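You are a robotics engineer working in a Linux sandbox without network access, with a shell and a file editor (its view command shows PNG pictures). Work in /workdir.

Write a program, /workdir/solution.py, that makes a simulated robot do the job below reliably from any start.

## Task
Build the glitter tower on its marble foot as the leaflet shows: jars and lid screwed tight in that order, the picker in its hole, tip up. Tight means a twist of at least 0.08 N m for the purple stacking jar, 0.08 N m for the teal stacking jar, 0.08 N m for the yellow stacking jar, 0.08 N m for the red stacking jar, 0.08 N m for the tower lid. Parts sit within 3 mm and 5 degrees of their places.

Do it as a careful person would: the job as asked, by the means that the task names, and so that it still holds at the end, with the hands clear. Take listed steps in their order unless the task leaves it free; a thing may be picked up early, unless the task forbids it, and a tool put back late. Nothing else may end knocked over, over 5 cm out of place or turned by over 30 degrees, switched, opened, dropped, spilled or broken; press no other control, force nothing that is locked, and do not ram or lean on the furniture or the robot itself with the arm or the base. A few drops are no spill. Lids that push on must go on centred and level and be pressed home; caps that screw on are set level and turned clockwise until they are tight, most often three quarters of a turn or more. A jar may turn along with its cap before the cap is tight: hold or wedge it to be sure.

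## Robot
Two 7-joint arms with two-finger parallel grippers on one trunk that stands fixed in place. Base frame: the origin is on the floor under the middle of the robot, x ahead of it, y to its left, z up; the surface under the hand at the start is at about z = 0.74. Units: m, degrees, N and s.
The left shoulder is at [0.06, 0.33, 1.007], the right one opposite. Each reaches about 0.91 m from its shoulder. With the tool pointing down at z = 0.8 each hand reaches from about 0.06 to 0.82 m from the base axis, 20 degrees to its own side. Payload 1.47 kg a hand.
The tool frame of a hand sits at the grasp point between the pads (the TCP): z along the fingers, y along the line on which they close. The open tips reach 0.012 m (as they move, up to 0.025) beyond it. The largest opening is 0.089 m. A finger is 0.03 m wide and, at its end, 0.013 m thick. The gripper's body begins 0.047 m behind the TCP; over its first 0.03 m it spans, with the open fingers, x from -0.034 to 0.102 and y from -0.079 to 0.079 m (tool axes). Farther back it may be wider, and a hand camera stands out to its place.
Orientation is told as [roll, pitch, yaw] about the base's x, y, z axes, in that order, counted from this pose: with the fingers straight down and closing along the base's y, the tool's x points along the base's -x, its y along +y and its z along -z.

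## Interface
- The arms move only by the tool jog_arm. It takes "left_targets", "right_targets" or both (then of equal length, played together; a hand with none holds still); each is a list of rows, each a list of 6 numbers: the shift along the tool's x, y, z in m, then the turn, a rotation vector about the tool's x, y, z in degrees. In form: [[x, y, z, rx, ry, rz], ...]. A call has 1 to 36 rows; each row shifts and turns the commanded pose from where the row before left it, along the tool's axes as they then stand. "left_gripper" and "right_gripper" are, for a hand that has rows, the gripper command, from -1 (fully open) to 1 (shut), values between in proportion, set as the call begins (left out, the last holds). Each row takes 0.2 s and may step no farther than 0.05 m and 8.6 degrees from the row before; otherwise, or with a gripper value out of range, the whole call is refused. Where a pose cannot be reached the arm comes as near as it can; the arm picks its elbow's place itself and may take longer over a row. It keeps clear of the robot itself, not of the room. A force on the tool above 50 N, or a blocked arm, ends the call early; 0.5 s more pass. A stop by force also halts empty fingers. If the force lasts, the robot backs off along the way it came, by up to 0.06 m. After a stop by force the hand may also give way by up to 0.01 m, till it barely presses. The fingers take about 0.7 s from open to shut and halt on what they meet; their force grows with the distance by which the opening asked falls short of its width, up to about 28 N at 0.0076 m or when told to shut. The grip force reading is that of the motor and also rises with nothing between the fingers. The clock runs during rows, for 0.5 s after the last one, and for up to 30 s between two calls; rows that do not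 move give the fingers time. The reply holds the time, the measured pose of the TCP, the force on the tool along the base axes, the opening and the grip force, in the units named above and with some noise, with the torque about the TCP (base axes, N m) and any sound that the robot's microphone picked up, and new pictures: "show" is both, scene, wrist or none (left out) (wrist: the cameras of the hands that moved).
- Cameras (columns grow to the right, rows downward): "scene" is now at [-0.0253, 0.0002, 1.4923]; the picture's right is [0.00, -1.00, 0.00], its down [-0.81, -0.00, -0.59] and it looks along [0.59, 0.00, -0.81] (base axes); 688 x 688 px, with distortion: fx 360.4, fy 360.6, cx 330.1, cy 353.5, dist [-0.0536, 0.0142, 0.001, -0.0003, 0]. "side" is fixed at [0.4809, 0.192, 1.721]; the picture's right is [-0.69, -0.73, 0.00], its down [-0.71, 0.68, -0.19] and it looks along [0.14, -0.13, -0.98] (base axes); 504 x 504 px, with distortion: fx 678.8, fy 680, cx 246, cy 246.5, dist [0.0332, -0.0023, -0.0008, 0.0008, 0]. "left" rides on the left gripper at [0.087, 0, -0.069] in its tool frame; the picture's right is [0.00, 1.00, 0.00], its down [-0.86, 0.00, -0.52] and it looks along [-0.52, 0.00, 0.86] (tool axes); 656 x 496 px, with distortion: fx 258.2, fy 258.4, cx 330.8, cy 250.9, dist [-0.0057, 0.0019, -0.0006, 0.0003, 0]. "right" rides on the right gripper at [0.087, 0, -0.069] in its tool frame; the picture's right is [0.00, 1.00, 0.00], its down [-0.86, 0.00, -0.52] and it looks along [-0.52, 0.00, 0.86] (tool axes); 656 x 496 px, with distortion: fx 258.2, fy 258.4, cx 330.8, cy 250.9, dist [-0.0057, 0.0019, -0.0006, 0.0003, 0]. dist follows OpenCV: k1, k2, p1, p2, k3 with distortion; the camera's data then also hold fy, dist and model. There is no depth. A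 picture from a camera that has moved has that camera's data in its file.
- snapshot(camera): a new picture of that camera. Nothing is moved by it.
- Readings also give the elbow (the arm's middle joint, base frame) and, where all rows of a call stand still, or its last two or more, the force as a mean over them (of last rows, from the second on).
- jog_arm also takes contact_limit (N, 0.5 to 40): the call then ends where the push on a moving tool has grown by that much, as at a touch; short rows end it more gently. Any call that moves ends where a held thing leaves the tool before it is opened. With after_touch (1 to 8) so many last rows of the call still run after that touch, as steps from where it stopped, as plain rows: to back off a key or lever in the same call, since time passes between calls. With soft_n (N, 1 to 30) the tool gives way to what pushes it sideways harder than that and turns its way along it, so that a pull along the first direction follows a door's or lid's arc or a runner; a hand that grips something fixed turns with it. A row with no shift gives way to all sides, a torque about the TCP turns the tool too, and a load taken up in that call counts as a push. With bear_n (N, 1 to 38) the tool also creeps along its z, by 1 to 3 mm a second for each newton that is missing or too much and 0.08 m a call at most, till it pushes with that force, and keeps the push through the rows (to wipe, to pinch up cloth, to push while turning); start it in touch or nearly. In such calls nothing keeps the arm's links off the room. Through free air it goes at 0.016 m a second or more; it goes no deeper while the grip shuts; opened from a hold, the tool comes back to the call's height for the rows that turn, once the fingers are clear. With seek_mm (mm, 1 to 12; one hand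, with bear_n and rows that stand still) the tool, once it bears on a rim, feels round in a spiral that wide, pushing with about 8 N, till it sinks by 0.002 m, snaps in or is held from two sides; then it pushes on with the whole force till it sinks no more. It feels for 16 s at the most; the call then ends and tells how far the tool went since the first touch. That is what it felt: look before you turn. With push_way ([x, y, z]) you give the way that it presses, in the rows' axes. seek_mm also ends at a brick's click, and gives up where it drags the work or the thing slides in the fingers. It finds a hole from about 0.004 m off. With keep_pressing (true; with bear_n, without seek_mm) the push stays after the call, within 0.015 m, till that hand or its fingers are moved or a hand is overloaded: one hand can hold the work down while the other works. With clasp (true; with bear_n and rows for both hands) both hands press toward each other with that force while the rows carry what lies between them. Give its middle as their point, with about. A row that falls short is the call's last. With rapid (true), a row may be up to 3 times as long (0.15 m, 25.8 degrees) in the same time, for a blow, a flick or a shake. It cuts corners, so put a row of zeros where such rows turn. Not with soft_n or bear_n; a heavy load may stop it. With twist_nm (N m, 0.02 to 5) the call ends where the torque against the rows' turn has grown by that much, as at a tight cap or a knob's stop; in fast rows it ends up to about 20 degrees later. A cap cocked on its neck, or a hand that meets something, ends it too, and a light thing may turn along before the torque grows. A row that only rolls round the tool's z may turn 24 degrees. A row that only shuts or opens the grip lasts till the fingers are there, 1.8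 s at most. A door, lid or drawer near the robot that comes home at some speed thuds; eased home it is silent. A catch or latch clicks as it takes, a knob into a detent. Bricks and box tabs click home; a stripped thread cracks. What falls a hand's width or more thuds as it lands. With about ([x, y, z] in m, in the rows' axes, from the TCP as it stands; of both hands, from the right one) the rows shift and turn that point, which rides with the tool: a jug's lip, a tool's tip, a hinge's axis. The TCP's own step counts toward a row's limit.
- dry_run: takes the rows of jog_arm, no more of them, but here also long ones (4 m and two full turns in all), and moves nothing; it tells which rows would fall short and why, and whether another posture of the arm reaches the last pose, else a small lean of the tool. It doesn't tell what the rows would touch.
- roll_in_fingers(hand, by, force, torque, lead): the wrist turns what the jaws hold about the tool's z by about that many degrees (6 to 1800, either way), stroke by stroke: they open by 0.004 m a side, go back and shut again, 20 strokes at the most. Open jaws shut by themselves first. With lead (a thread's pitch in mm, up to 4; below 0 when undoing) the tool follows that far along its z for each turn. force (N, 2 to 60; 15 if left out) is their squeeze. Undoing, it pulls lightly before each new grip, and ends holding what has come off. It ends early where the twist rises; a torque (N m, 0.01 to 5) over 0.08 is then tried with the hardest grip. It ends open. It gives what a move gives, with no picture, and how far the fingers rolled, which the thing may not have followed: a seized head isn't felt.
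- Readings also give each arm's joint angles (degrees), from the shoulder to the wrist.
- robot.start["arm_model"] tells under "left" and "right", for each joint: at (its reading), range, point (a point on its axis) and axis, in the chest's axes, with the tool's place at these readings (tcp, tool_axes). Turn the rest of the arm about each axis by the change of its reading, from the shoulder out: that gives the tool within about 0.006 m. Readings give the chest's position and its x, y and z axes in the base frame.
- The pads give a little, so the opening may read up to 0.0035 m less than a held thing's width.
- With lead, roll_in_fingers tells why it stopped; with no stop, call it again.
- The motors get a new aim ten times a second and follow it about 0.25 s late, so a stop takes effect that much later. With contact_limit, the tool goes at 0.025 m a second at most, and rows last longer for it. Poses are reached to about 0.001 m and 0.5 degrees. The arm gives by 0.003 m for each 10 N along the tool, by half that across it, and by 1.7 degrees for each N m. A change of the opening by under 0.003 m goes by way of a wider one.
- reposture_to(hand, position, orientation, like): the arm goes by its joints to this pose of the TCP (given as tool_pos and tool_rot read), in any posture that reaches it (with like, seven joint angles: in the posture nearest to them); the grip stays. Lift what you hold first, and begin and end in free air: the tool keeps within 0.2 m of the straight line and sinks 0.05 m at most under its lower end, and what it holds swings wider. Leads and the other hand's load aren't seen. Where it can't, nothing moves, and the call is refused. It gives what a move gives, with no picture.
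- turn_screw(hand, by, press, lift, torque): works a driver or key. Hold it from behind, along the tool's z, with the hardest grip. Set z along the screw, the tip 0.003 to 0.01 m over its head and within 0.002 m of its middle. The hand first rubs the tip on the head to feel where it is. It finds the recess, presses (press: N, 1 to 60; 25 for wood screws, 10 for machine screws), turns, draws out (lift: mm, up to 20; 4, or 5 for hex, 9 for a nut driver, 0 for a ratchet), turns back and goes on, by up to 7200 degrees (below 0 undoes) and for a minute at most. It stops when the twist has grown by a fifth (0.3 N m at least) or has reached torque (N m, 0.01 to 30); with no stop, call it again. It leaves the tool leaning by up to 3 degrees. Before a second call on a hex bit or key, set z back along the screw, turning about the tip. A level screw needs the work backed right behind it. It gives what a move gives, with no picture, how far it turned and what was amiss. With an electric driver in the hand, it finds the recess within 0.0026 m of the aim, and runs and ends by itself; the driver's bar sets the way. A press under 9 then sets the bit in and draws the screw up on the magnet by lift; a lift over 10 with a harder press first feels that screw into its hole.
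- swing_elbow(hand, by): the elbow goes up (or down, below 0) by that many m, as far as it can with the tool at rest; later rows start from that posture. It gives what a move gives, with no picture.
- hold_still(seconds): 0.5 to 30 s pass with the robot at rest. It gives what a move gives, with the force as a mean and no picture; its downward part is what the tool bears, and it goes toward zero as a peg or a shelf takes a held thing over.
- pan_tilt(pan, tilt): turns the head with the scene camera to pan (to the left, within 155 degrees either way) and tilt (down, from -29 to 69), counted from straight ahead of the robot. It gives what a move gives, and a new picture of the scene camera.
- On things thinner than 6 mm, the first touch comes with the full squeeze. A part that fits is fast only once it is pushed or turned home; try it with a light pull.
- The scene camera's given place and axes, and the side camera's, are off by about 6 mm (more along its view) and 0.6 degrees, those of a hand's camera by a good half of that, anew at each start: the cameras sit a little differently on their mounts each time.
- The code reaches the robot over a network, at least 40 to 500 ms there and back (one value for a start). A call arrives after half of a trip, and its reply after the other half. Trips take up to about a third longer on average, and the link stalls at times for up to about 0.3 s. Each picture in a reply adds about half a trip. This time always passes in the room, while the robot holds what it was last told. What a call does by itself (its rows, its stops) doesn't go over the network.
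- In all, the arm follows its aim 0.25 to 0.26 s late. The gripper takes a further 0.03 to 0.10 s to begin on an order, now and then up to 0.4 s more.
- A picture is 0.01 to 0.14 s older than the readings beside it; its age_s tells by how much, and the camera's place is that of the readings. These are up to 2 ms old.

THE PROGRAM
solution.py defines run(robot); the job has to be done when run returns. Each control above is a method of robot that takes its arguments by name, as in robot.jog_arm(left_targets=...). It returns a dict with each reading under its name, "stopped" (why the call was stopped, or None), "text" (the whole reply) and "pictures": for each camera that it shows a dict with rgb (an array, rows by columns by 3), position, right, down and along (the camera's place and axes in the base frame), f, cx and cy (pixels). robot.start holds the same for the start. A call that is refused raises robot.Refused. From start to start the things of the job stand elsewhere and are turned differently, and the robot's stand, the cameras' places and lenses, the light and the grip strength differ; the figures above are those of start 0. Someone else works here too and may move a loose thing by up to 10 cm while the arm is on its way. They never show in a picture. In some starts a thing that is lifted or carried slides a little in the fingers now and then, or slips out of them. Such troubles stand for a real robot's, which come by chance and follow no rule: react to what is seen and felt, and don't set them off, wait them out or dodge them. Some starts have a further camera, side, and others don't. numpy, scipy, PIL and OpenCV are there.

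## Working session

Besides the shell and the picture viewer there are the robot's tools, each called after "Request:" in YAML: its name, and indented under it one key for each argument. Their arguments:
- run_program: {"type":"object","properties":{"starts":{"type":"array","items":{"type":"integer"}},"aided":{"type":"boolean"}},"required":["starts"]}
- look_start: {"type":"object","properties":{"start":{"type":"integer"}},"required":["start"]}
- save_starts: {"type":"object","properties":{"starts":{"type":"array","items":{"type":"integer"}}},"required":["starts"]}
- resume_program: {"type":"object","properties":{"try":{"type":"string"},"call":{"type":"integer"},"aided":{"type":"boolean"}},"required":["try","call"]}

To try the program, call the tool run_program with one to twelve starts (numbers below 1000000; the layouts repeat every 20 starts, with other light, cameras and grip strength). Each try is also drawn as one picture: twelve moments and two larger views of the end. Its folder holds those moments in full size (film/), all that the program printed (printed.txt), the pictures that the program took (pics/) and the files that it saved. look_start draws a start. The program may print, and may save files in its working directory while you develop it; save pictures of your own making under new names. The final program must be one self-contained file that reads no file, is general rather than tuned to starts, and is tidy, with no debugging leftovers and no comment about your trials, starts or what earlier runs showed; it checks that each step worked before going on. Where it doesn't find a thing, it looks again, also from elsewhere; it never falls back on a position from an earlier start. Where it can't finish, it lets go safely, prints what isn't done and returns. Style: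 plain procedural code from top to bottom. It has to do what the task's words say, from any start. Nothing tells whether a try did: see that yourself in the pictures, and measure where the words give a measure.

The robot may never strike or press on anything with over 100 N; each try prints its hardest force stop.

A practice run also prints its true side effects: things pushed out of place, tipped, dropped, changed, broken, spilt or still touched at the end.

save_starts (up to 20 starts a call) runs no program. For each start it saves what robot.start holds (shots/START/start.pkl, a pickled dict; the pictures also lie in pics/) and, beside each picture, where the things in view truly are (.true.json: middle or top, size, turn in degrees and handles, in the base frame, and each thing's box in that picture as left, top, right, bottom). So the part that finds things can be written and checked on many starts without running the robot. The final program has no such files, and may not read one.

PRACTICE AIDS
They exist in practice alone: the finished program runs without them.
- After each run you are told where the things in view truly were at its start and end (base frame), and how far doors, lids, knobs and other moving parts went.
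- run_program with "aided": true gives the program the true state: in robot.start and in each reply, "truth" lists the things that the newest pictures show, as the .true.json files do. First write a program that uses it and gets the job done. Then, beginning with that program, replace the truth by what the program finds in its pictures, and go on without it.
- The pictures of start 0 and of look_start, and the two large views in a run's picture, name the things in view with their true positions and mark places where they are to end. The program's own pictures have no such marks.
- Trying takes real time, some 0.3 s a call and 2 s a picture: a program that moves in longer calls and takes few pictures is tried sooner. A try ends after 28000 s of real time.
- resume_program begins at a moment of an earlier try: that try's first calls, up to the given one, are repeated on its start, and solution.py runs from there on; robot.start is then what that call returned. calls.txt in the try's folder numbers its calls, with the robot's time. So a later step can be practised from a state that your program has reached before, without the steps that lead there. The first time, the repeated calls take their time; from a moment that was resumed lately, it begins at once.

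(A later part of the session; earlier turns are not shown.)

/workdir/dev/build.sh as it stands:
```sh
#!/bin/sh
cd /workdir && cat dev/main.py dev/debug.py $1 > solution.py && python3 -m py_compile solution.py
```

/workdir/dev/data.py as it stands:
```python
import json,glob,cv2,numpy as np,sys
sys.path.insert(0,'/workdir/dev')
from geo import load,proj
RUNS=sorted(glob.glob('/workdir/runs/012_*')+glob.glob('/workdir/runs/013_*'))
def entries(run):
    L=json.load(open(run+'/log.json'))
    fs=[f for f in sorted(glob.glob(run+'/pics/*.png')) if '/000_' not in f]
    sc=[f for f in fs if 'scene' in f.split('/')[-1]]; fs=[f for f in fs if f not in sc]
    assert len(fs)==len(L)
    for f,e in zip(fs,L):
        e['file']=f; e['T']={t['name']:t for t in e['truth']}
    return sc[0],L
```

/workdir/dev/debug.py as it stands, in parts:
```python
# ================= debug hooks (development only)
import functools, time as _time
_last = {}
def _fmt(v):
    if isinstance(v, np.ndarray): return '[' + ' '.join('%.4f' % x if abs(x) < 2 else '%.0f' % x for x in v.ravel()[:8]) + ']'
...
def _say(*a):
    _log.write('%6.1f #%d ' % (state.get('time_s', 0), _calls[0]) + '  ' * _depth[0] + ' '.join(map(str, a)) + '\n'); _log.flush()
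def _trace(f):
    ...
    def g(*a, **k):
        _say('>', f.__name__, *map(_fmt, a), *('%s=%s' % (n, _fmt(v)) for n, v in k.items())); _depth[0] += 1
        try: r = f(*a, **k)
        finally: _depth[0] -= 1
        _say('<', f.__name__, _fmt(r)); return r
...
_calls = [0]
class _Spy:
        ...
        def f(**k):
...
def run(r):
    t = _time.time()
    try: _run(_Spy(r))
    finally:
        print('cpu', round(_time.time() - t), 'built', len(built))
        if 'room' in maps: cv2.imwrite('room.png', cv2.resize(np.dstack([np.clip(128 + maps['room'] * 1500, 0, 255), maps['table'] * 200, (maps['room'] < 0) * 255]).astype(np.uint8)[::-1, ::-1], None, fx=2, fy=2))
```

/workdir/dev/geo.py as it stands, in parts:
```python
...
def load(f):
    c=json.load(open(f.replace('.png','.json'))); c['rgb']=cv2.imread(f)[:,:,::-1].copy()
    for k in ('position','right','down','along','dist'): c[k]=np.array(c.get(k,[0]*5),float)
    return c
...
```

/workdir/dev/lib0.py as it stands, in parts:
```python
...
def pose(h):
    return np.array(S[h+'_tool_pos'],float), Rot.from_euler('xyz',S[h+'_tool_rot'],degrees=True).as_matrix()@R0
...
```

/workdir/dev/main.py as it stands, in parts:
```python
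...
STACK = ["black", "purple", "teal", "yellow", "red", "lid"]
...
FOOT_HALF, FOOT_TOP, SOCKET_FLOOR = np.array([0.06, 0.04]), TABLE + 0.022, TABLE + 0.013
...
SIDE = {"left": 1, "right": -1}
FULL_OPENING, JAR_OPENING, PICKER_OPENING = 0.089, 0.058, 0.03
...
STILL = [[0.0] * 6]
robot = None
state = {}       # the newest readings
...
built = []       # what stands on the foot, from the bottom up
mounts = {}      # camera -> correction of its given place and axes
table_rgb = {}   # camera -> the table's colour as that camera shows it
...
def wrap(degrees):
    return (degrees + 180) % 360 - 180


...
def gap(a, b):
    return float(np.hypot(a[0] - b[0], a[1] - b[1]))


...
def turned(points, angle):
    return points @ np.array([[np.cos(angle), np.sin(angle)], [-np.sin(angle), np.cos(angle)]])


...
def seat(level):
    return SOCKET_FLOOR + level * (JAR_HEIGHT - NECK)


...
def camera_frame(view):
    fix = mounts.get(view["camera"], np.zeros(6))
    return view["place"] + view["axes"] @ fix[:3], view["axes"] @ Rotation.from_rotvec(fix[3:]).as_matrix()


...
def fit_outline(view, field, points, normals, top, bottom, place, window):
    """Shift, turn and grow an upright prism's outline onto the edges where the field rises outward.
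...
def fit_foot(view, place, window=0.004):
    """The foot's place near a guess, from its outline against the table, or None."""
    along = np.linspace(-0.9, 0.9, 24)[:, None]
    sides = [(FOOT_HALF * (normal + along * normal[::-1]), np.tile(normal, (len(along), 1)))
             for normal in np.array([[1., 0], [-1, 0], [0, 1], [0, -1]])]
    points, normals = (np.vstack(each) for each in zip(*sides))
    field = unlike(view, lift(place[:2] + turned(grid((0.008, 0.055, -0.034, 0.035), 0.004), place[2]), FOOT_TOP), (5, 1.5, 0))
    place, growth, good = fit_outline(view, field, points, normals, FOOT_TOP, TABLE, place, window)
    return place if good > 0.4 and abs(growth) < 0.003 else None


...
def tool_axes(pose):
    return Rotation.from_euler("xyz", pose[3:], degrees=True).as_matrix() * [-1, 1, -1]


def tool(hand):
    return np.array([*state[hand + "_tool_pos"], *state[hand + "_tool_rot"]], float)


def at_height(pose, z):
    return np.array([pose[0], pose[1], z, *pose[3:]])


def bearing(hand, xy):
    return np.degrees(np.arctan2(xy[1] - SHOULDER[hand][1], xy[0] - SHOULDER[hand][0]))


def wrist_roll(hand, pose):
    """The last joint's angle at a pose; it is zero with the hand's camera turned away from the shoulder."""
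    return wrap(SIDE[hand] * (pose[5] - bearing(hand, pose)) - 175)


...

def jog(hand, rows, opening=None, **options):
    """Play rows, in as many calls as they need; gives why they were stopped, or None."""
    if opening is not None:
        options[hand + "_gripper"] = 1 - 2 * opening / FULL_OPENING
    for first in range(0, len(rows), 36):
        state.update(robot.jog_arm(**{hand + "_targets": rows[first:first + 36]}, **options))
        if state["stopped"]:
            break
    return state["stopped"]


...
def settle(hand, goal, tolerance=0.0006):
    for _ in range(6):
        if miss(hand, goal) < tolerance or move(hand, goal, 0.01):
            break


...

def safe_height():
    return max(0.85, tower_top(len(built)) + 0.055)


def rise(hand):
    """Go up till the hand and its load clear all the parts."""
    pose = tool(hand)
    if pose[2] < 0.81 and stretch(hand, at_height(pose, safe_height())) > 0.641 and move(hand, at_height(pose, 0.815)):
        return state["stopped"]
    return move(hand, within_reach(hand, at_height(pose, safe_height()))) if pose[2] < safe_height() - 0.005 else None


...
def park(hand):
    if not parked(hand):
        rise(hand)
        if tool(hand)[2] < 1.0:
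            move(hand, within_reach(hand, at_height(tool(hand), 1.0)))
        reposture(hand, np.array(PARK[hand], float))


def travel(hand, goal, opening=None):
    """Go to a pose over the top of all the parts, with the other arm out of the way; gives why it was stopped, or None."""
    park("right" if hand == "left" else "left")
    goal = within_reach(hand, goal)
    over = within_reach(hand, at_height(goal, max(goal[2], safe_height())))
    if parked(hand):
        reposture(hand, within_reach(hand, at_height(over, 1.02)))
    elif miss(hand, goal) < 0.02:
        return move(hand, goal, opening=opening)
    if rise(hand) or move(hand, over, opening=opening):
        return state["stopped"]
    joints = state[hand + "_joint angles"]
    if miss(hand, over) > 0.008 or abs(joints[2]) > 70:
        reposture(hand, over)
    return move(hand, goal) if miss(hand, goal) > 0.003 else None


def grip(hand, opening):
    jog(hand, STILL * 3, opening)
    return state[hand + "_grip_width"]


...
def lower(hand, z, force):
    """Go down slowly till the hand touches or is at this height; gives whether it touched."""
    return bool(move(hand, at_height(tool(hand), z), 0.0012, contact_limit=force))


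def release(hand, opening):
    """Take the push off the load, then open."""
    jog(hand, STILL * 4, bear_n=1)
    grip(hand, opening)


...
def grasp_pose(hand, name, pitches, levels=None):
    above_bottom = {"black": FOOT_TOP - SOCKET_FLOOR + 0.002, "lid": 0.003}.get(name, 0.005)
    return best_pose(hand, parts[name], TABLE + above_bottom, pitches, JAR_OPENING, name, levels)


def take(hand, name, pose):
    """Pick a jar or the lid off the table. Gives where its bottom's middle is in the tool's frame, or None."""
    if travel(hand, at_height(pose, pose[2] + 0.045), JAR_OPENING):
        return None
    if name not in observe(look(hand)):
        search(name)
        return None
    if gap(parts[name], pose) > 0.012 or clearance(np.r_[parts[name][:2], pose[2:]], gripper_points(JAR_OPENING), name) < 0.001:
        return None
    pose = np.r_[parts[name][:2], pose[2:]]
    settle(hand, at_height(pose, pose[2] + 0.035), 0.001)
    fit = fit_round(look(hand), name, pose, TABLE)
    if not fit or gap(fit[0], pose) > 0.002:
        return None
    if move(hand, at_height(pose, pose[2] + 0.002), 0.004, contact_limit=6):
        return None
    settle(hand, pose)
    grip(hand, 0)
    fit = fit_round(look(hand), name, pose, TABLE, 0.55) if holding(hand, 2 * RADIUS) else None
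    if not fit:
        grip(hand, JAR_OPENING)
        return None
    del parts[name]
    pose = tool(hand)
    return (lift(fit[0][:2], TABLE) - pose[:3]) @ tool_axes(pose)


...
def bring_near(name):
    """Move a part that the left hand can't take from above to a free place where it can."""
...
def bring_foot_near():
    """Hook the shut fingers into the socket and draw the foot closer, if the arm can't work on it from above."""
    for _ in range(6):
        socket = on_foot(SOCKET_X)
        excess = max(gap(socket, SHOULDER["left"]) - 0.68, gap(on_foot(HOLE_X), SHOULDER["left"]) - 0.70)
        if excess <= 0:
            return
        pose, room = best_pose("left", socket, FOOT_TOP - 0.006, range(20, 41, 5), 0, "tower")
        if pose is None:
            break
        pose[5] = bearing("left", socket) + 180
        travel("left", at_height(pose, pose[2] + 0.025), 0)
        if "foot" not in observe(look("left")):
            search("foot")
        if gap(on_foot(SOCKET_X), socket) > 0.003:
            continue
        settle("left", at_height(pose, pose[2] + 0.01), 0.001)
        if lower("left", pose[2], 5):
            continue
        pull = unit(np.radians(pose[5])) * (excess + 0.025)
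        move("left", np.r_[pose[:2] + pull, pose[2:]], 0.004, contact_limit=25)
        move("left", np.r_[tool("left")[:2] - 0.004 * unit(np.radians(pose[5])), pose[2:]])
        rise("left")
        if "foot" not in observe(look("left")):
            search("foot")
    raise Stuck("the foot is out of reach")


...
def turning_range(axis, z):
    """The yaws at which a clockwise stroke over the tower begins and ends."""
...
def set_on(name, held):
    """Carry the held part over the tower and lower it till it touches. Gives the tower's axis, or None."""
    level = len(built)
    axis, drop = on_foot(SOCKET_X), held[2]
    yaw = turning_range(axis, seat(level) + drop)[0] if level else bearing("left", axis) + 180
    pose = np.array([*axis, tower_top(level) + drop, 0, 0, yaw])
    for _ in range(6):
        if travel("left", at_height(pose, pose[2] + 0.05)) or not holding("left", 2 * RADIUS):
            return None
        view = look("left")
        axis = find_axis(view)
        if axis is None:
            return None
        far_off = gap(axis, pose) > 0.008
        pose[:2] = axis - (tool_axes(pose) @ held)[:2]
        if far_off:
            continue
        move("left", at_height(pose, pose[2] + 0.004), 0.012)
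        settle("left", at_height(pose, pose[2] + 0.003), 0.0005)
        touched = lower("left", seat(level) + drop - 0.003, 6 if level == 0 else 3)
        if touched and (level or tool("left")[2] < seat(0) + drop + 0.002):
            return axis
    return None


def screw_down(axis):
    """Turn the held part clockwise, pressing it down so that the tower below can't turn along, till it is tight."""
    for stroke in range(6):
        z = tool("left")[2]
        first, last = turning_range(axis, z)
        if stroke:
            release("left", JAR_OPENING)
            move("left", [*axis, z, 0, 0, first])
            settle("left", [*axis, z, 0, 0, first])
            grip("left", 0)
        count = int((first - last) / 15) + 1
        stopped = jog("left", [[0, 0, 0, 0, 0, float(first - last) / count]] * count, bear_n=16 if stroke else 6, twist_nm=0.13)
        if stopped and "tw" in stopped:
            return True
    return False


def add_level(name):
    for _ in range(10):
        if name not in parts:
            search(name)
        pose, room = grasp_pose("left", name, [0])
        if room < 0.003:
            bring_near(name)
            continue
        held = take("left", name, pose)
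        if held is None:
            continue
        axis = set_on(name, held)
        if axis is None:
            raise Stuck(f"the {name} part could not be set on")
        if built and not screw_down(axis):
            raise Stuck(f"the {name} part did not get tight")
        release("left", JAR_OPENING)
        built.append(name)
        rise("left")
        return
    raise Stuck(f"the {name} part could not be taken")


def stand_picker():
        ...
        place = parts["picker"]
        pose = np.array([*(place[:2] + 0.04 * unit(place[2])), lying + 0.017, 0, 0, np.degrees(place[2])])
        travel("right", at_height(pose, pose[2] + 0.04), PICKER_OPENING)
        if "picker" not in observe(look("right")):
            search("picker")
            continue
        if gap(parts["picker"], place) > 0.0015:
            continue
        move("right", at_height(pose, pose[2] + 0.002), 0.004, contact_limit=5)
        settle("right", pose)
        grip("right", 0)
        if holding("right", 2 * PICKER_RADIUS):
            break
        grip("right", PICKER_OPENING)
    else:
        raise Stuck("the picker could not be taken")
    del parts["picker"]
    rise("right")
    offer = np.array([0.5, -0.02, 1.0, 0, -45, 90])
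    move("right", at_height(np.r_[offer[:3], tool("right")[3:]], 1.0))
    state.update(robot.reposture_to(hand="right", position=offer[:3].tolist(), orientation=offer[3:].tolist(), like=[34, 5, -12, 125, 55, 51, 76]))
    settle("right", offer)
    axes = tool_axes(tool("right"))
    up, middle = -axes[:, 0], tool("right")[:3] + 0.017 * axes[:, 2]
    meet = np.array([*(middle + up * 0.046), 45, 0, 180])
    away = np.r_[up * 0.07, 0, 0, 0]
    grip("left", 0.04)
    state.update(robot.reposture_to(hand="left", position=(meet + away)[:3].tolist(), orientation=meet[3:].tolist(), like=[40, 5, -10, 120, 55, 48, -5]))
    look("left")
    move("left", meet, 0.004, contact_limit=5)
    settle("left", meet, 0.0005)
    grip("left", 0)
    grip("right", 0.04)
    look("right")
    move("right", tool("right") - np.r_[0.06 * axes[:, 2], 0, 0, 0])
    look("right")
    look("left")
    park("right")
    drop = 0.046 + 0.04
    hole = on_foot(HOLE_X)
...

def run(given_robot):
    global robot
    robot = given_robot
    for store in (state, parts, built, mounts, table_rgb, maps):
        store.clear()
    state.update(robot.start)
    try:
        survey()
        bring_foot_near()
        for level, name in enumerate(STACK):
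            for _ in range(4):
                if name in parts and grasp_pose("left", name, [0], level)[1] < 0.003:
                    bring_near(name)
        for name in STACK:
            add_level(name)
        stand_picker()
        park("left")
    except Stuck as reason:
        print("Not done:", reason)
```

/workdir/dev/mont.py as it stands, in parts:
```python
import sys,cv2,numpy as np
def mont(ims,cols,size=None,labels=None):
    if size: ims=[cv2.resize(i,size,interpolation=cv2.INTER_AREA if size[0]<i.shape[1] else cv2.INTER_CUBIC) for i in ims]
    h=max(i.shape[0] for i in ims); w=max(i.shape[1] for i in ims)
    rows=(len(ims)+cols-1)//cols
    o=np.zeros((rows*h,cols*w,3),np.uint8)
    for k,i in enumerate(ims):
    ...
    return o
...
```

View /workdir/v/a.png

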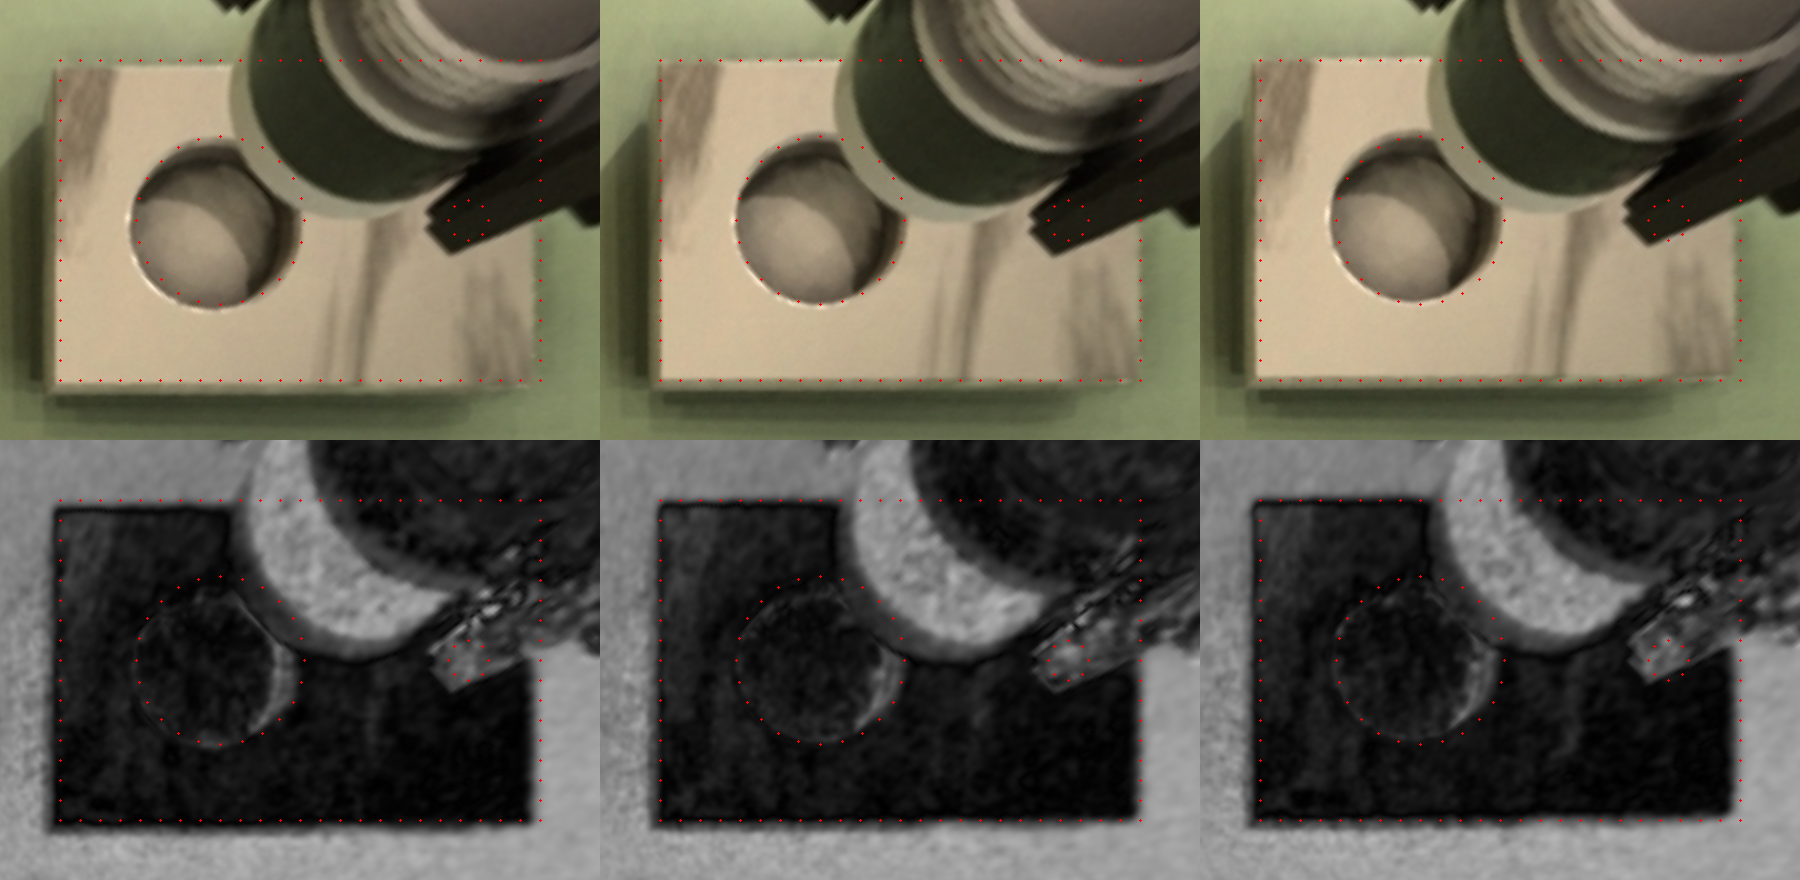

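```bash
cd /workdir/dev; python3 - <<'E'
s=open('main.py').read()
s=s.replace('''    return place if good > 0.4 and abs(growth) < 0.003 else None
''','''    if good < 0.4 or abs(growth) > 0.003:
        return None
    # The sides that face the camera fade into their shadows; the others end sharply.
    far = ((turned(camera_frame(view)[0][:2] - place[:2], -place[2]) - points) * normals).sum(1) < -0.005
    return fit_outline(view, field, points[far], normals[far], FOOT_TOP, FOOT_TOP, place, 0.003)[0]
''')
s=s.replace('''mounts = {}      #''','''aims = {}        # hand -> its commanded pose, and from how many readings that is known
mounts = {}      #''')
a=s.index('def jog(hand'); b=s.index('def safe_height')
s=s[:a]+'''def aim(hand):
    """The commanded pose. The arm comes to rest up to a millimetre from it, so it is reckoned rather than read."""
    return aims[hand][0].copy() if hand in aims else tool(hand)


def miss(hand, goal):
    """How far the tool is from a pose, a degree counting as a millimetre."""
    error = np.array(goal, float) - tool(hand)
    return max(np.linalg.norm(error[:3]), np.linalg.norm(wrap(error[3:])) / 1000)


def jog(hand, rows, opening=None, **options):
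    """Play rows, in as many calls as they need; gives why they were stopped, or None."""
    if opening is not None:
        options[hand + "_gripper"] = 1 - 2 * opening / FULL_OPENING
    for first in range(0, len(rows), 36):
        state.update(robot.jog_arm(**{hand + "_targets": rows[first:first + 36]}, **options))
        if state["stopped"]:
            break
    if "bear_n" in options:
        aims.pop(hand, None)
    return state["stopped"]


def move(hand, goal, step=0.03, **options):
    """Go straight to a pose, easing in and out, and turning the way round that the last joint allows."""
    start = aim(hand)
    change = np.array(goal, float) - start
    change[3:] = wrap(change[3:])
    if abs(change[5]) > 20 or gap(start, goal) > 0.05:
        roll = state[hand + "_joint angles"][6] - SIDE[hand] * (bearing(hand, goal) - bearing(hand, start))
        change[5] = min(change[5] + np.array([-360, 0, 360]), key=lambda turn: abs(roll + SIDE[hand] * turn))
    count = int(max(np.linalg.norm(change[:3]) / step, np.linalg.norm(change[3:]) / 5.2)) + 1
    share = np.linspace(0, 1, count + 1)
    if "contact_limit" not in options:
        share = share * share * (3 - 2 * share)
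    poses = start + share[:, None] * change
    rows = [[*map(float, (b[:3] - a[:3]) @ tool_axes(a)), *map(float, Rotation.from_matrix(tool_axes(a).T @ tool_axes(b)).as_rotvec(degrees=True))]
            for a, b in zip(poses, poses[1:])]
    stopped = jog(hand, rows, **options)
    reached, readings = poses[-1], aims.pop(hand, (None, 1))[1]
    if stopped:
        reached = start + change * ((tool(hand) - start)[:3] @ change[:3]) / max(change[:3] @ change[:3], 1e-9)
    if miss(hand, reached) < 0.003:
        error = tool(hand) - reached
        error[3:] = wrap(error[3:])
        free = not stopped and np.linalg.norm(state[hand + "_contact_force"]) < 2
        aims[hand] = (reached + error / (readings + 1), min(readings + 1, 12)) if free else (reached, readings)
    return stopped


def reposture(hand, pose, like=None):
    """Go to a pose by the joints, into the given posture or that with the elbow up."""
    like = like or [-SIDE[hand] * bearing(hand, pose), 15, 0, 110, 0, 65, wrist_roll(hand, pose)]
    state.update(robot.reposture_to(hand=hand, position=[float(v) for v in pose[:3]],
                                    orientation=[float(v) for v in wrap(np.array(pose[3:], float))], like=[float(v) for v in like]))
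    aims.pop(hand, None)


'''+s[b:]
import re
s=s.replace('''    settle(hand, at_height(pose, pose[2] + 0.035), 0.001)
''','''    move(hand, at_height(pose, pose[2] + 0.035))
''')
s=s.replace('''    if move(hand, at_height(pose, pose[2] + 0.002), 0.004, contact_limit=6):
        return None
    settle(hand, pose)
''','''    if move(hand, pose, 0.004, contact_limit=6):
        return None
''')
s=s.replace('''        settle("left", at_height(pose, pose[2] + 0.01), 0.001)''','''        move("left", at_height(pose, pose[2] + 0.01))''')
s=s.replace('''        move("left", at_height(pose, pose[2] + 0.004), 0.012)
        settle("left", at_height(pose, pose[2] + 0.003), 0.0005)
        touched = lower("left", seat(level) + drop - 0.003, 6 if level == 0 else 3)
        if touched and (level or tool("left")[2] < seat(0) + drop + 0.002):
''','''        move("left", at_height(pose, pose[2] + 0.004), 0.012)
        touched = lower("left", seat(level) + drop - 0.002, 6 if level == 0 else 3)
        if touched if level else tool("left")[2] < seat(0) + drop + 0.002:
''')
s=s.replace('''            settle("left", [*axis, z, 0, 0, first])
''','')
s=s.replace('''        move("right", at_height(pose, pose[2] + 0.002), 0.004, contact_limit=5)
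        settle("right", pose)
''','''        move("right", pose, 0.004, contact_limit=5)
''')
s=s.replace('''    state.update(robot.reposture_to(hand="right", position=offer[:3].tolist(), orientation=offer[3:].tolist(), like=[34, 5, -12, 125, 55, 51, 76]))
    settle("right", offer)
''','''    reposture("right", offer, [34, 5, -12, 125, 55, 51, 76])
''')
s=s.replace('''    state.update(robot.reposture_to(hand="left", position=(meet + away)[:3].tolist(), orientation=meet[3:].tolist(), like=[40, 5, -10, 120, 55, 48, -5]))
''','''    reposture("left", meet + away, [40, 5, -10, 120, 55, 48, -5])
''')
s=s.replace('''    settle("left", meet, 0.0005)
''','')
s=s.replace('''    settle("left", at_height(pose, pose[2] + 0.003), 0.0005)
''','')
s=s.replace('at_height(tool(hand), z), 0.0012','at_height(aim(hand), z), 0.0012')
s=s.replace('for store in (state, parts, built, mounts','for store in (state, parts, built, aims, mounts')
s=s.replace('''    pose = tool(hand)
    if pose[2] < 0.81''','''    pose = aim(hand)
    if pose[2] < 0.81''')
open('main.py','w').write(s)
d=open('debug.py').read()
d=d.replace("t = _time.time()\n","t = _time.time(); c = _time.process_time()\n").replace("round(_time.time() - t), ","round(_time.time() - t), round(_time.process_time() - c), ")
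open('debug.py','w').write(d)
E
grep -n settle main.py; python3 t13.py; sh build.sh
```

```text
[0.70123927 0.20156809] -148.01390240092994
[0.69992892 0.20087834] -146.41188999425626
[0.69784986 0.20129664] -146.06770600130244
```

Request:
run_program:
  starts: [1]
  aided: true

```text
start 1: the program ran to its end; ended at 202 s after 101 calls; force stops 0; side effects: gt purple is still touched; picture: runs/017_start1/film.png
truly, at the start (base frame, m): marble foot middle [0.651, 0.267, 0.751], turned -94.0 degrees; black stacking jar middle [0.628, 0.108, 0.756], turned -130.0 degrees; gem picker middle [0.574, -0.018, 0.758], turned -135.0 degrees; purple stacking jar middle [0.804, 0.311, 0.756], turned 145.0 degrees; teal stacking jar middle [0.66, 0.029, 0.756], turned -38.0 degrees; yellow stacking jar middle [0.832, 0.212, 0.756], turned 3.0 degrees; red stacking jar middle [0.442, 0.024, 0.756], turned 85.0 degrees; tower lid middle [0.514, 0.181, 0.747], turned -93.0 degrees; picker rest middle [0.567, -0.011, 0.749], turned -135.0 degrees; glitter tower leaflet middle [0.814, -0.101, 0.873], turned -118.0 degrees
truly, at the end (base frame, m): marble foot middle [0.651, 0.267, 0.751], turned -94.0 degrees; black stacking jar middle [0.653, 0.287, 0.769], turned 99.0 degrees; gem picker middle [0.574, -0.018, 0.758], turned -135.0 degrees; purple stacking jar middle [0.653, 0.287, 0.795], turned -85.0 degrees; teal stacking jar middle [0.66, 0.029, 0.756], turned -38.0 degrees; yellow stacking jar middle [0.724, 0.144, 0.756], turned -17.0 degrees; red stacking jar middle [0.442, 0.024, 0.756], turned 85.0 degrees; tower lid middle [0.514, 0.181, 0.747], turned -93.0 degrees; tiger nail tip middle [0.875, 0.411, 0.771], turned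 -135.0 degrees; picker rest middle [0.567, -0.011, 0.749], turned -135.0 degrees; tip holder middle [0.925, 0.461, 0.75], turned -135.0 degrees; glitter tower leaflet middle [0.814, -0.101, 0.873], turned -118.0 degrees
Not done: the purple part did not get tight
cpu 276 27 built 1
```

```bash
cd /workdir; cat > dev/tr.sh <<'E'
#!/bin/sh
# tr.sh run pattern lines [width]
grep -v "park" /workdir/runs/$1*/trace.txt | awk -v p="$2" '$0~p{f=1} f' | head -${3:-60} | sed 's/  */ /g; s/0\.0000/0/g; s/_gripper//; s/contact_limit/cl/; s/: the force on the tool changed.*//' | cut -c1-${4:-330}
E
chmod +x dev/tr.sh; dev/tr.sh 017 "> set_on black" 62
```

```text
 99.7 #48 > set_on black [0.0009 -0.0003 0.0350]
 99.7 #49 jog_ l n3 [0.627,0.1084,0.8503] r[0.1,0.2,153.7] F[0.7,-0.3,-1.1] T[-0.02,-0.01,0.05] w0.0396 g28.1 q[29,34,-9,91,6,56,-9] 
 101.2 #50 jog_ l n6 [0.6533,0.2826,0.8498] r[-0.2,0.0,175.4] F[-0.1,0.3,0.0] T[0.01,0.02,-0.02] w0.0396 g27.6 q[19,32,-17,94,11,55,-7] 
 103.0 #51 snap {'camera': 'left'}
 103.0 #51 TRUE black stacking jar [0.654, 0.283, 0.83] 0 -108.0
 103.0 #51 = fit_foot {..} [0.6519 0.2630 5] -> [0.6504 0.2675 5]
 103.0 #51 = find_axis {..} -> [0.6517 0.2875]
 103.0 #52 jog_ l n5 [0.651,0.2868,0.8007] r[0.2,0.1,175.3] F[0.4,-0.2,-0.7] T[0.01,0.03,0.04] w0.0396 g28.1 q[17,36,-16,97,12,49,-8] 
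 104.8 #53 jog_ l n13 [0.6521,0.2871,0.7882] r[0.1,0.2,175.3] F[-1.5,-0.1,5.1] T[-0.01,0.01,0.03] w0.0396 g28.1 q[17,37,-15,97,13,47,-9] {'cl': 6}
 108.1 #53 < set_on [0.6517 0.2875]
 108.1 #54 jog_ l n4 [0.6515,0.2869,0.7882] r[0.1,0.1,175.3] F[1.1,-0.2,0.5] T[0.01,-0.05,-0.02] w0.0396 g27.9 q[17,37,-15,97,13,47,-9] {'bear_n': 1}
 109.5 #55 jog_ l n3 [0.6515,0.2869,0.7882] r[0.1,0.1,175.3] F[0.2,0.1,-0.7] T[0.02,0.01,0.02] w0.0585 g0.0 q[17,37,-15,97,13,47,-9] {'left': -0.3}
 110.9 #56 jog_ l n3 [0.6514,0.2867,0.8498] r[0.1,0.1,175.3] F[0.2,0.1,0.1] T[-0.01,-0.02,0.02] w0.0585 g0.1 q[18,31,-16,95,10,55,-7] 
 112.1 #56 < add_level None
 112.1 #56 > add_level purple
 112.1 #56 = grasp_pose left purple (0) -> ([0.7500 0.3497 0.7690 0 0 177],0.0391)
 112.1 #56 > take left purple [0.7500 0.3497 0.7690 0 0 177]
 112.1 #57 jog_ l n4 [0.7507,0.3489,0.8495] r[0.0,-0.1,176.5] F[0.6,-0.2,0.2] T[0.01,0.02,0.02] w0.0585 g0.0 q[6,54,-15,56,13,71,-10] {'left': -0.3}
 113.6 #58 jog_ l n2 [0.7505,0.3495,0.8144] r[0.0,0.1,176.5] F[0.1,-0.2,0.3] T[0.0,-0.02,-0.04] w0.0585 g0.1 q[6,56,-14,59,13,66,-11] 
 114.6 #59 snap {'camera': 'left'}
 114.6 #59 TRUE black stacking jar [0.652, 0.287, 0.769] 0 -108.0
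 114.6 #59 = observe foot[0.6545 0.2694 5] purple[0.7258 0.3673 0]
 114.6 #59 < take None
 114.6 #59 = grasp_pose left purple (0) -> ([0.7258 0.3673 0.7690 0 0 198],0.0241)
 114.6 #59 > take left purple [0.7258 0.3673 0.7690 0 0 198]
 114.6 #60 jog_ l n2 [0.7495,0.3503,0.8494] r[-0.1,0.0,176.6] F[-0.1,0.8,-1.0] T[-0.01,-0.01,0.03] w0.0585 g0.0 q[6,54,-14,57,12,70,-10] 
 116.9 #61 jog_ l n5 [0.7251,0.368,0.8491] r[0.0,0.1,-161.6] F[-1.0,-0.6,-0.5] T[0.01,-0.02,-0.01] w0.0585 g0.1 q[8,48,-19,69,15,66,8] {'left': -0.3}
 118.6 #62 jog_ l n2 [0.7254,0.3675,0.8134] r[0.0,0.0,-161.8] F[-0.5,0.7,-0.3] T[-0.02,0.01,-0.01] w0.0585 g0.0 q[8,50,-18,71,16,62,7] 
 119.6 #63 snap {'camera': 'left'}
 119.6 #63 = observe purple[0.7252 0.3673 -0]
 119.6 #64 jog_ l n1 [0.725,0.3676,0.8048] r[0.0,0.1,-161.8] F[-0.9,-0.2,0.4] T[0.01,0.01,0.02] w0.0585 g0.0 q[8,50,-18,71,16,60,7] 
 121.3 #65 snap {'camera': 'left'}
 121.3 #65 = fit_round {..} purple [0.7252 0.3673 0.7690 0 0 198] 0.7400 -> ([0.7254 0.3679 -0],0.0003)
 121.3 #66 jog_ l n9 [0.7252,0.3678,0.7687] r[0.0,0.0,-161.8] F[0.6,0.7,-0.1] T[0.0,0.01,-0.01] w0.0585 g0.0 q[8,54,-17,72,16,57,7] {'cl': 6}
 123.9 #67 jog_ l n3 [0.7251,0.3677,0.7688] r[0.0,0.0,-161.8] F[0.1,-0.6,1.0] T[0.02,-0.01,-0.01] w0.0392 g27.6 q[8,54,-17,72,16,57,7] {'left': 1.0}
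 125.3 #68 snap {'camera': 'left'}
 125.3 #68 TRUE purple stacking jar [0.725, 0.368, 0.756] 0 140.0
 125.3 #68 = fit_round {..} purple [0.7252 0.3673 0.7690 0 0 198] 0.7400 0.5500 -> ([0.7259 0.3686 0],0.0002)
 125.3 #68 < take [0.0010 -0.0007 0.0288]
 125.3 #68 > set_on purple [0.0010 -0.0007 0.0288]
 125.3 #68 = turning_range [0.6557 0.2893] 0.8078 -> (306.0932,36.0932)
 125.3 #69 jog_ l n3 [0.7252,0.3673,0.8509] r[0.0,0.1,-161.8] F[-1.1,0.1,0.6] T[-0.02,0.03,0.03] w0.0392 g27.6 q[9,48,-20,69,16,66,7] 
 126.8 #70 jog_ l n21 [0.6562,0.2893,0.8638] r[-0.1,0.2,-54.0] F[-0.8,-0.2,-0.8] T[-0.02,0.03,0.03] w0.0392 g27.5 q[36,38,-42,92,28,62,113] 
 131.6 #71 snap {'camera': 'left'}
 131.6 #71 TRUE purple stacking jar [0.656, 0.289, 0.851] 0 -112.0
 131.6 #71 = fit_round {..} black [0.6557 0.2893] 0.7530 0.5500 -> ([0.6508 0.2873 -0],0)
 131.6 #71 = find_axis {..} -> [0.6508 0.2873]
 131.6 #72 jog_ l n4 [0.6523,0.2878,0.8173] r[-0.2,0.2,-54.0] F[0.7,-0.3,0.0] T[0.02,0.0,-0.05] w0.0392 g27.9 q[36,41,-39,95,30,56,112] 
 133.3 #73 jog_ l n10 [0.6515,0.2871,0.8126] r[-0.1,0.2,-54.0] F[0.1,-0.1,0.1] T[0.01,-0.02,-0.03] w0.0392 g28.1 q[36,41,-39,95,30,55,112] {'cl': 3} !! stopped in row 6 (left hand)
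 135.1 #73 < set_on [0.6508 0.2873]
 135.1 #73 > screw_down [0.6508 0.2873]
 135.1 #73 = turning_range [0.6508 0.2873] 0.8126 -> (305.8662,35.8662)
 135.1 #74 jog_ l n19 [0.653,0.2867,0.8102] r[0.2,-0.1,36.1] F[-1.4,1.0,4.6] T[-0.04,0.0,0.03] w0.0392 g27.6 q[-8,35,15,96,-11,50,-133] {'bear_n': 6, 'twist_nm': 0.13}
 139.6 #74 = turning_range [0.6508 0.2873] 0.8102 -> (305.8662,35.8662)
 139.6 #75 jog_ l n4 [0.6524,0.2865,0.8104] r[0.1,-0.1,36.2] F[1.9,0.4,3.1] T[-0.06,-0.07,0.03] w0.0392 g28.2 q[-8,35,15,96,-11,50,-132] {'bear_n': 1}
 141.0 #76 jog_ l n3 [0.6521,0.2865,0.8096] r[0.1,-0.1,36.3] F[1.0,-0.2,0.3] T[-0.02,0.0,0.01] w0.0584 g0.0 q[-8,35,15,96,-11,50,-132] {'left': -0.3}
 142.4 #77 jog_ l n36 [0.6518,0.2867,0.81] r[0.1,-0.2,-114.9] F[1.0,0.4,-0.5] T[0.02,-0.02,0.01] w0.0584 g0.1 q[25,37,-25,96,19,51,57] 
 150.2 #78 jog_ l n16 [0.6521,0.2866,0.81] r[-0.1,0.1,-54.5] F[-0.1,0.0,-0.1] T[-0.01,0.01,-0.02] w0.0584 g0.1 q[33,40,-35,95,27,54,113] 
 154.1 #79 jog_ l n3 [0.6521,0.2865,0.8102] r[-0.1,0.1,-54.2] F[-0.7,-0.5,0.2] T[0.02,-0.02,-0.03] w0.0396 g27.1 q[33,40,-35,95,27,54,113] {'left': 1.0}
 155.8 #80 jog_ l n19 [0.6531,0.2869,0.808] r[0.0,0.0,35.9] F[-6.7,1.6,14.5] T[0.01,0.26,0.09] w0.0392 g27.4 q[-12,36,19,96,-14,50,-131] {'bear_n': 16, 'twist_nm': 0.13}
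 160.4 #80 = turning_range [0.6508 0.2873] 0.8080 -> (305.8662,35.8662)
 160.4 #81 jog_ l n4 [0.6524,0.2869,0.8081] r[-0.1,-0.1,35.7] F[0.5,-0.9,2.1] T[-0.01,-0.01,-0.01] w0.0392 g27.5 q[-12,36,19,96,-14,50,-131] {'bear_n': 1}
```

```bash
cd /workdir; dev/tr.sh 017 "#81 " 62 | grep -E "bear_n': (16|6)|TRUE"; dev/tr.sh 017 "> bring_near purple" 30 200; grep -h "twist\|torque" runs/00[5-9]*/printed.txt runs/01[01]*/printed.txt | cut -c1-200 | head
```

```text
 176.3 #86 jog_ l n19 [0.6528,0.2872,0.8068] r[0.0,0.0,-75.5] F[-1.6,0.4,1.3] T[-0.02,0.05,-0.01] w0.0401 g27.7 q[27,38,-27,96,21,52,96] {'bear_n': 16, 'twist_nm': 0.13} !! stopped in row 3 (left hand): the torque grew by the amount asked; the commanded pose is now the measured one
 183.7 #91 jog_ l n19 [0.6532,0.2889,0.8075] r[0.3,0.0,-97.4] F[-1.0,-0.6,-0.2] T[-0.05,0.04,-0.01] w0.0393 g27.5 q[23,36,-23,96,17,50,76] {'bear_n': 16, 'twist_nm': 0.13} !! stopped in row 4 (left hand): the torque grew by the amount asked; the commanded pose is now the measured one
 192.1 #96 jog_ l n19 [0.6528,0.2884,0.8082] r[0.2,-0.1,-97.2] F[-0.8,0.4,1.2] T[0.03,0.12,0.02] w0.0392 g28.0 q[22,36,-22,96,17,50,76] {'bear_n': 16, 'twist_nm': 0.13} !! stopped in row 4 (left hand): the torque grew by the amount asked; the commanded pose is now the measured one
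 200.7 #101 jog_ l n19 [0.6529,0.2885,0.8084] r[0.2,0.1,-99.3] F[-0.4,-0.7,0.1] T[0.01,0.06,0.01] w0.0394 g27.4 q[22,36,-21,96,16,50,75] {'bear_n': 16, 'twist_nm': 0.13} !! stopped in row 4 (left hand): the torque grew by the amount asked; the commanded pose is now the measured one
 49.6 #24 > bring_near purple
 49.6 #24 = grasp_pose left purple range(0, 46, 5) -> ([0.8027 0.3096 0.7721 0 15 173],0.0298)
 49.6 #24 > take left purple [0.8027 0.3096 0.7721 0 15 173]
 49.6 #25 jog_ l n21 [0.8026,0.3089,0.8497] r[0.0,14.7,173.4] F[-0.3,-0.2,-0.2] T[-0.02,-0.01,0.01] w0.058 g0.1 q[9,53,-13,62,15,51,-12] {'left': -0.3}
 70.5 #26 jog_ l n2 [0.8033,0.3098,0.8163] r[-0.1,14.9,173.5] F[0.7,0.6,1.3] T[0.01,-0.02,0.01] w0.058 g0.0 q[9,56,-13,64,16,47,-13] 
 71.5 #27 snap {'camera': 'left'}
 71.5 #27 TRUE purple stacking jar [0.747, 0.352, 0.756] 0 140.0
 71.5 #27 TRUE snake nail tip [0.925, 0.461, 0.771] 0 -135.0
 71.5 #27 TRUE tip holder [0.925, 0.461, 0.75] 0 -135.0
 71.5 #27 TRUE hand stand [1.031, 0.638, 0.761] 0 -135.0
 71.5 #27 = observe purple[0.7500 0.3497 0] yellow[0.8311 0.2136 -0]
 71.5 #27 < take None
 71.5 #27 < bring_near None
 71.5 #27 = grasp_pose left purple (0) 1 -> ([0.7500 0.3497 0.7690 0 0 177],0.0380)
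 71.5 #27 = grasp_pose left purple (0) 1 -> ([0.7500 0.3497 0.7690 0 0 177],0.0380)
 71.5 #27 = grasp_pose left purple (0) 1 -> ([0.7500 0.3497 0.7690 0 0 177],0.0380)
 71.5 #27 = grasp_pose left teal (0) 2 -> ([0.6590 0.0293 0.7690 0 0 118],0.0234)
 71.5 #27 = grasp_pose left teal (0) 2 -> ([0.6590 0.0293 0.7690 0 0 118],0.0234)
 71.5 #27 = grasp_pose left teal (0) 2 -> ([0.6590 0.0293 0.7690 0 0 118],0.0234)
 71.5 #27 = grasp_pose left teal (0) 2 -> ([0.6590 0.0293 0.7690 0 0 118],0.0234)
 71.5 #27 = grasp_pose left yellow (0) 3 -> (None,-1.0000)
 71.5 #27 > bring_near yellow
 71.5 #27 = grasp_pose left yellow range(0, 46, 5) -> ([0.8311 0.2136 0.7731 0 25 166],0.0466)
 71.5 #27 > take left yellow [0.8311 0.2136 0.7731 0 25 166]
 71.5 #28 jog_ l n2 [0.8033,0.3092,0.8497] r[-0.1,14.9,173.5] F[-0.7,0.4,0.2] T[-0.01,0.01,0.03] w0.058 g0.0 q[9,53,-13,63,15,51,-12] 
 75.0 #29 jog_ l n4 [0.8315,0.2148,0.8503] r[0.1,25.1,166.4] F[0.7,1.0,0.4] T[-0.02,-0.02,-0.02] w0.058 g0.1 q[14,55,-9,64,15,38,-14] {'left': -0.3}
 76.4 #30 jog_ l n2 [0.831,0.2132,0.8176] r[0.1,25.1,166.4] F[0.1,0.1,-0.6] T[-0.03,-0.03,0.01] w0.058 g0.1 q[14,57,-9,64,16,34,-14] 
 77.5 #31 snap {'camera': 'left'}
 77.5 #31 TRUE purple stacking jar [0.725, 0.367, 0.756] 0 140.0
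 77.5 #31 = observe yellow[0.8316 0.2126 -0]
0.05 [0.5851,0.0123,0.8119] r[-0.4,0.4,168.9] F[-0.7,0.1,0.5] T[0.04,-0.02,-0.03] w0.0392 g27.5 STOP row 2 (left hand): the torque grew by the amount asked; the comm
0.08 [0.5854,0.0124,0.8119] r[-0.3,0.3,168.6] F[-0.7,1.1,0.7] T[0.01,-0.02,0.02] w0.0392 g28.1 STOP row 3 (left hand): the torque grew by the amount asked; the comm
0.11 [0.5854,0.012,0.8119] r[-0.6,0.3,167.8] F[-0.3,0.7,0.9] T[-0.02,0.01,0.0] w0.0392 g28.1 STOP row 2 (left hand): the torque grew by the amount asked; the comm
0.14 [0.5858,0.012,0.8119] r[-0.7,0.3,166.4] F[0.2,-0.2,-0.4] T[0.03,0.01,0.01] w0.0392 g27.5 STOP row 3 (left hand): the torque grew by the amount asked; the comm
0.05 [0.5856,0.0115,0.8122] r[-0.1,0.3,162.7] F[-1.1,0.9,0.9] T[0.02,0.04,0.0] w0.039 g27.8 STOP row 2 (left hand): the torque grew by the amount asked; the comm
0.08 [0.5859,0.0114,0.8122] r[-0.2,0.2,162.7] F[-0.6,0.5,1.8] T[0.04,0.06,-0.03] w0.039 g27.6 STOP row 2 (left hand): the torque grew by the amount asked; the comm
0.11 [0.5861,0.0115,0.8123] r[-0.2,0.1,162.2] F[-1.2,0.2,1.4] T[0.02,0.03,-0.01] w0.039 g27.6 STOP row 3 (left hand): the torque grew by the amount asked; the comm
0.14 [0.5863,0.0118,0.8123] r[-0.2,0.0,161.0] F[-1.0,1.1,1.4] T[0.01,0.02,0.0] w0.039 g27.8 STOP row 3 (left hand): the torque grew by the amount asked; the comm
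0.18 [0.5867,0.0116,0.8124] r[-0.2,-0.2,160.0] F[-2.9,0.0,3.7] T[0.04,0.08,0.0] w0.039 g27.6 STOP row 3 (left hand): the torque grew by the amount asked; the comm
0.24 [0.5866,0.0115,0.8124] r[-0.3,-0.1,158.8] F[0.3,1.0,1.3] T[-0.01,0.01,-0.04] w0.039 g28.3 STOP row 3 (left hand): the torque grew by the amount asked; the comm
```

```bash
cd /workdir/dev; python3 - <<'E'
s=open('main.py').read()
s=s.replace('''def reposture(hand''','''def roll(hand, degrees):
    """Turn the tool about its own axis; clockwise, seen from behind, is above zero."""
    count, (pose, readings) = int(abs(degrees) / 20) + 1, aims.pop(hand, (tool(hand), 1))
    if not jog(hand, [[0, 0, 0, 0, 0, float(degrees) / count]] * count):
        axes = tool_axes(pose) @ Rotation.from_euler("z", degrees, degrees=True).as_matrix()
        aims[hand] = (np.r_[pose[:3], Rotation.from_matrix(axes * [-1, 1, -1]).as_euler("xyz", degrees=True)], readings)


def reposture(hand''')
s=s.replace('''        roll = state[hand + "_joint angles"][6] - SIDE[hand] * (bearing(hand, goal) - bearing(hand, start))
        change[5] = min(change[5] + np.array([-360, 0, 360]), key=lambda turn: abs(roll + SIDE[hand] * turn))
''','''        change[5] = yaw_change(hand, goal)
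''')
s=s.replace('''def move(hand''','''def yaw_change(hand, goal):
    """The turn to a pose's yaw, the way round that the last joint allows."""
    start = aim(hand)
    joint = state[hand + "_joint angles"][6] - SIDE[hand] * (bearing(hand, goal) - bearing(hand, start))
    return min(wrap(goal[5] - start[5]) + np.array([-360, 0, 360]), key=lambda turn: abs(joint + SIDE[hand] * turn))


def move(hand''')
s=s.replace('''    """Go straight to a pose, easing in and out, and turning the way round that the last joint allows."""''','''    """Go straight to a pose, easing in and out; gives why it was stopped, or None."""''')
s=s.replace('''    if rise(hand) or move(hand, over, opening=opening):
        return state["stopped"]
''','''    if rise(hand):
        return state["stopped"]
    # The last joint turns quickly by itself, so it does most of a long turn beforehand.
    turn = yaw_change(hand, over) - (bearing(hand, over) - bearing(hand, aim(hand)))
    if abs(turn) > 45 and np.abs(aim(hand)[3:5]).max() < 2:
        roll(hand, -turn)
    if move(hand, over, opening=opening):
        return state["stopped"]
''')
a=s.index('def screw_down'); b=s.index('def add_level')
s=s[:a]+'''def screw_down(axis):
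    """Turn the held part clockwise, pressing it down so that the tower below can't turn along, till it is tight."""
    for stroke in range(6):
        first, last = turning_range(axis, tool("left")[2])
        if stroke:
            release("left", JAR_OPENING)
            roll("left", -yaw_change("left", [*axis, 0, 0, 0, first]))
            move("left", [*axis, aim("left")[2], 0, 0, first])
            grip("left", 0)
        count = int((first - last) / 15) + 1
        stopped = jog("left", STILL * 2 + [[0, 0, 0, 0, 0, float(first - last) / count]] * count, bear_n=20 if stroke else 6, twist_nm=0.11)
        if stopped and "torque" in stopped:
            return True
    return False


'''+s[b:]
a=s.index('def run(given')
s=s[:a]+'''def build():
    bring_foot_near()
    for level, name in enumerate(STACK):
        for _ in range(4):
            if name in parts and grasp_pose("left", name, [0], level)[1] < 0.003:
                bring_near(name)
    for name in STACK[len(built):]:
        add_level(name)
    stand_picker()
    park("left")


def run(given_robot):
    global robot
    robot = given_robot
    for store in (state, parts, built, aims, mounts, table_rgb, maps):
        store.clear()
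    state.update(robot.start)
    try:
        survey()
        build()
    except Stuck as reason:
        print("Not done:", reason)
'''
open('main.py','w').write(s)
d=open('debug.py').read()
d=d.replace('''        _say('>', f.__name__''','''        if f.__name__ in ('add_level', 'stand_picker', 'bring_foot_near'):
            pickle.dump({n: globals()[n] for n in _STORES}, open('state_%d.pkl' % _calls[0], 'wb'))
        _say('>', f.__name__''').replace('import functools,','import pickle, functools,').replace('_last = {}',"_last = {}\n_STORES = ('parts', 'built', 'aims', 'mounts', 'table_rgb', 'maps')")
open('debug.py','w').write(d)
E
cat > resume.sh <<'E'
#!/bin/sh
# resume.sh RUN CALL : build a solution that goes on from the saved state
cd /workdir; d=$(ls -d runs/$1* | head -1)
cat > /tmp/res.py <<F

def survey():
    saved = pickle.load(open('/workdir/$d/state_$2.pkl', 'rb'))
    for n, v in saved.items():
        (globals()[n].extend if isinstance(v, list) else globals()[n].update)(v)
    _calls[0] = $2
F
cat $3 /dev/null >> /tmp/res.py
sh dev/build.sh /tmp/res.py
E
chmod +x resume.sh; sh build.sh
```

```text
(no output)
```

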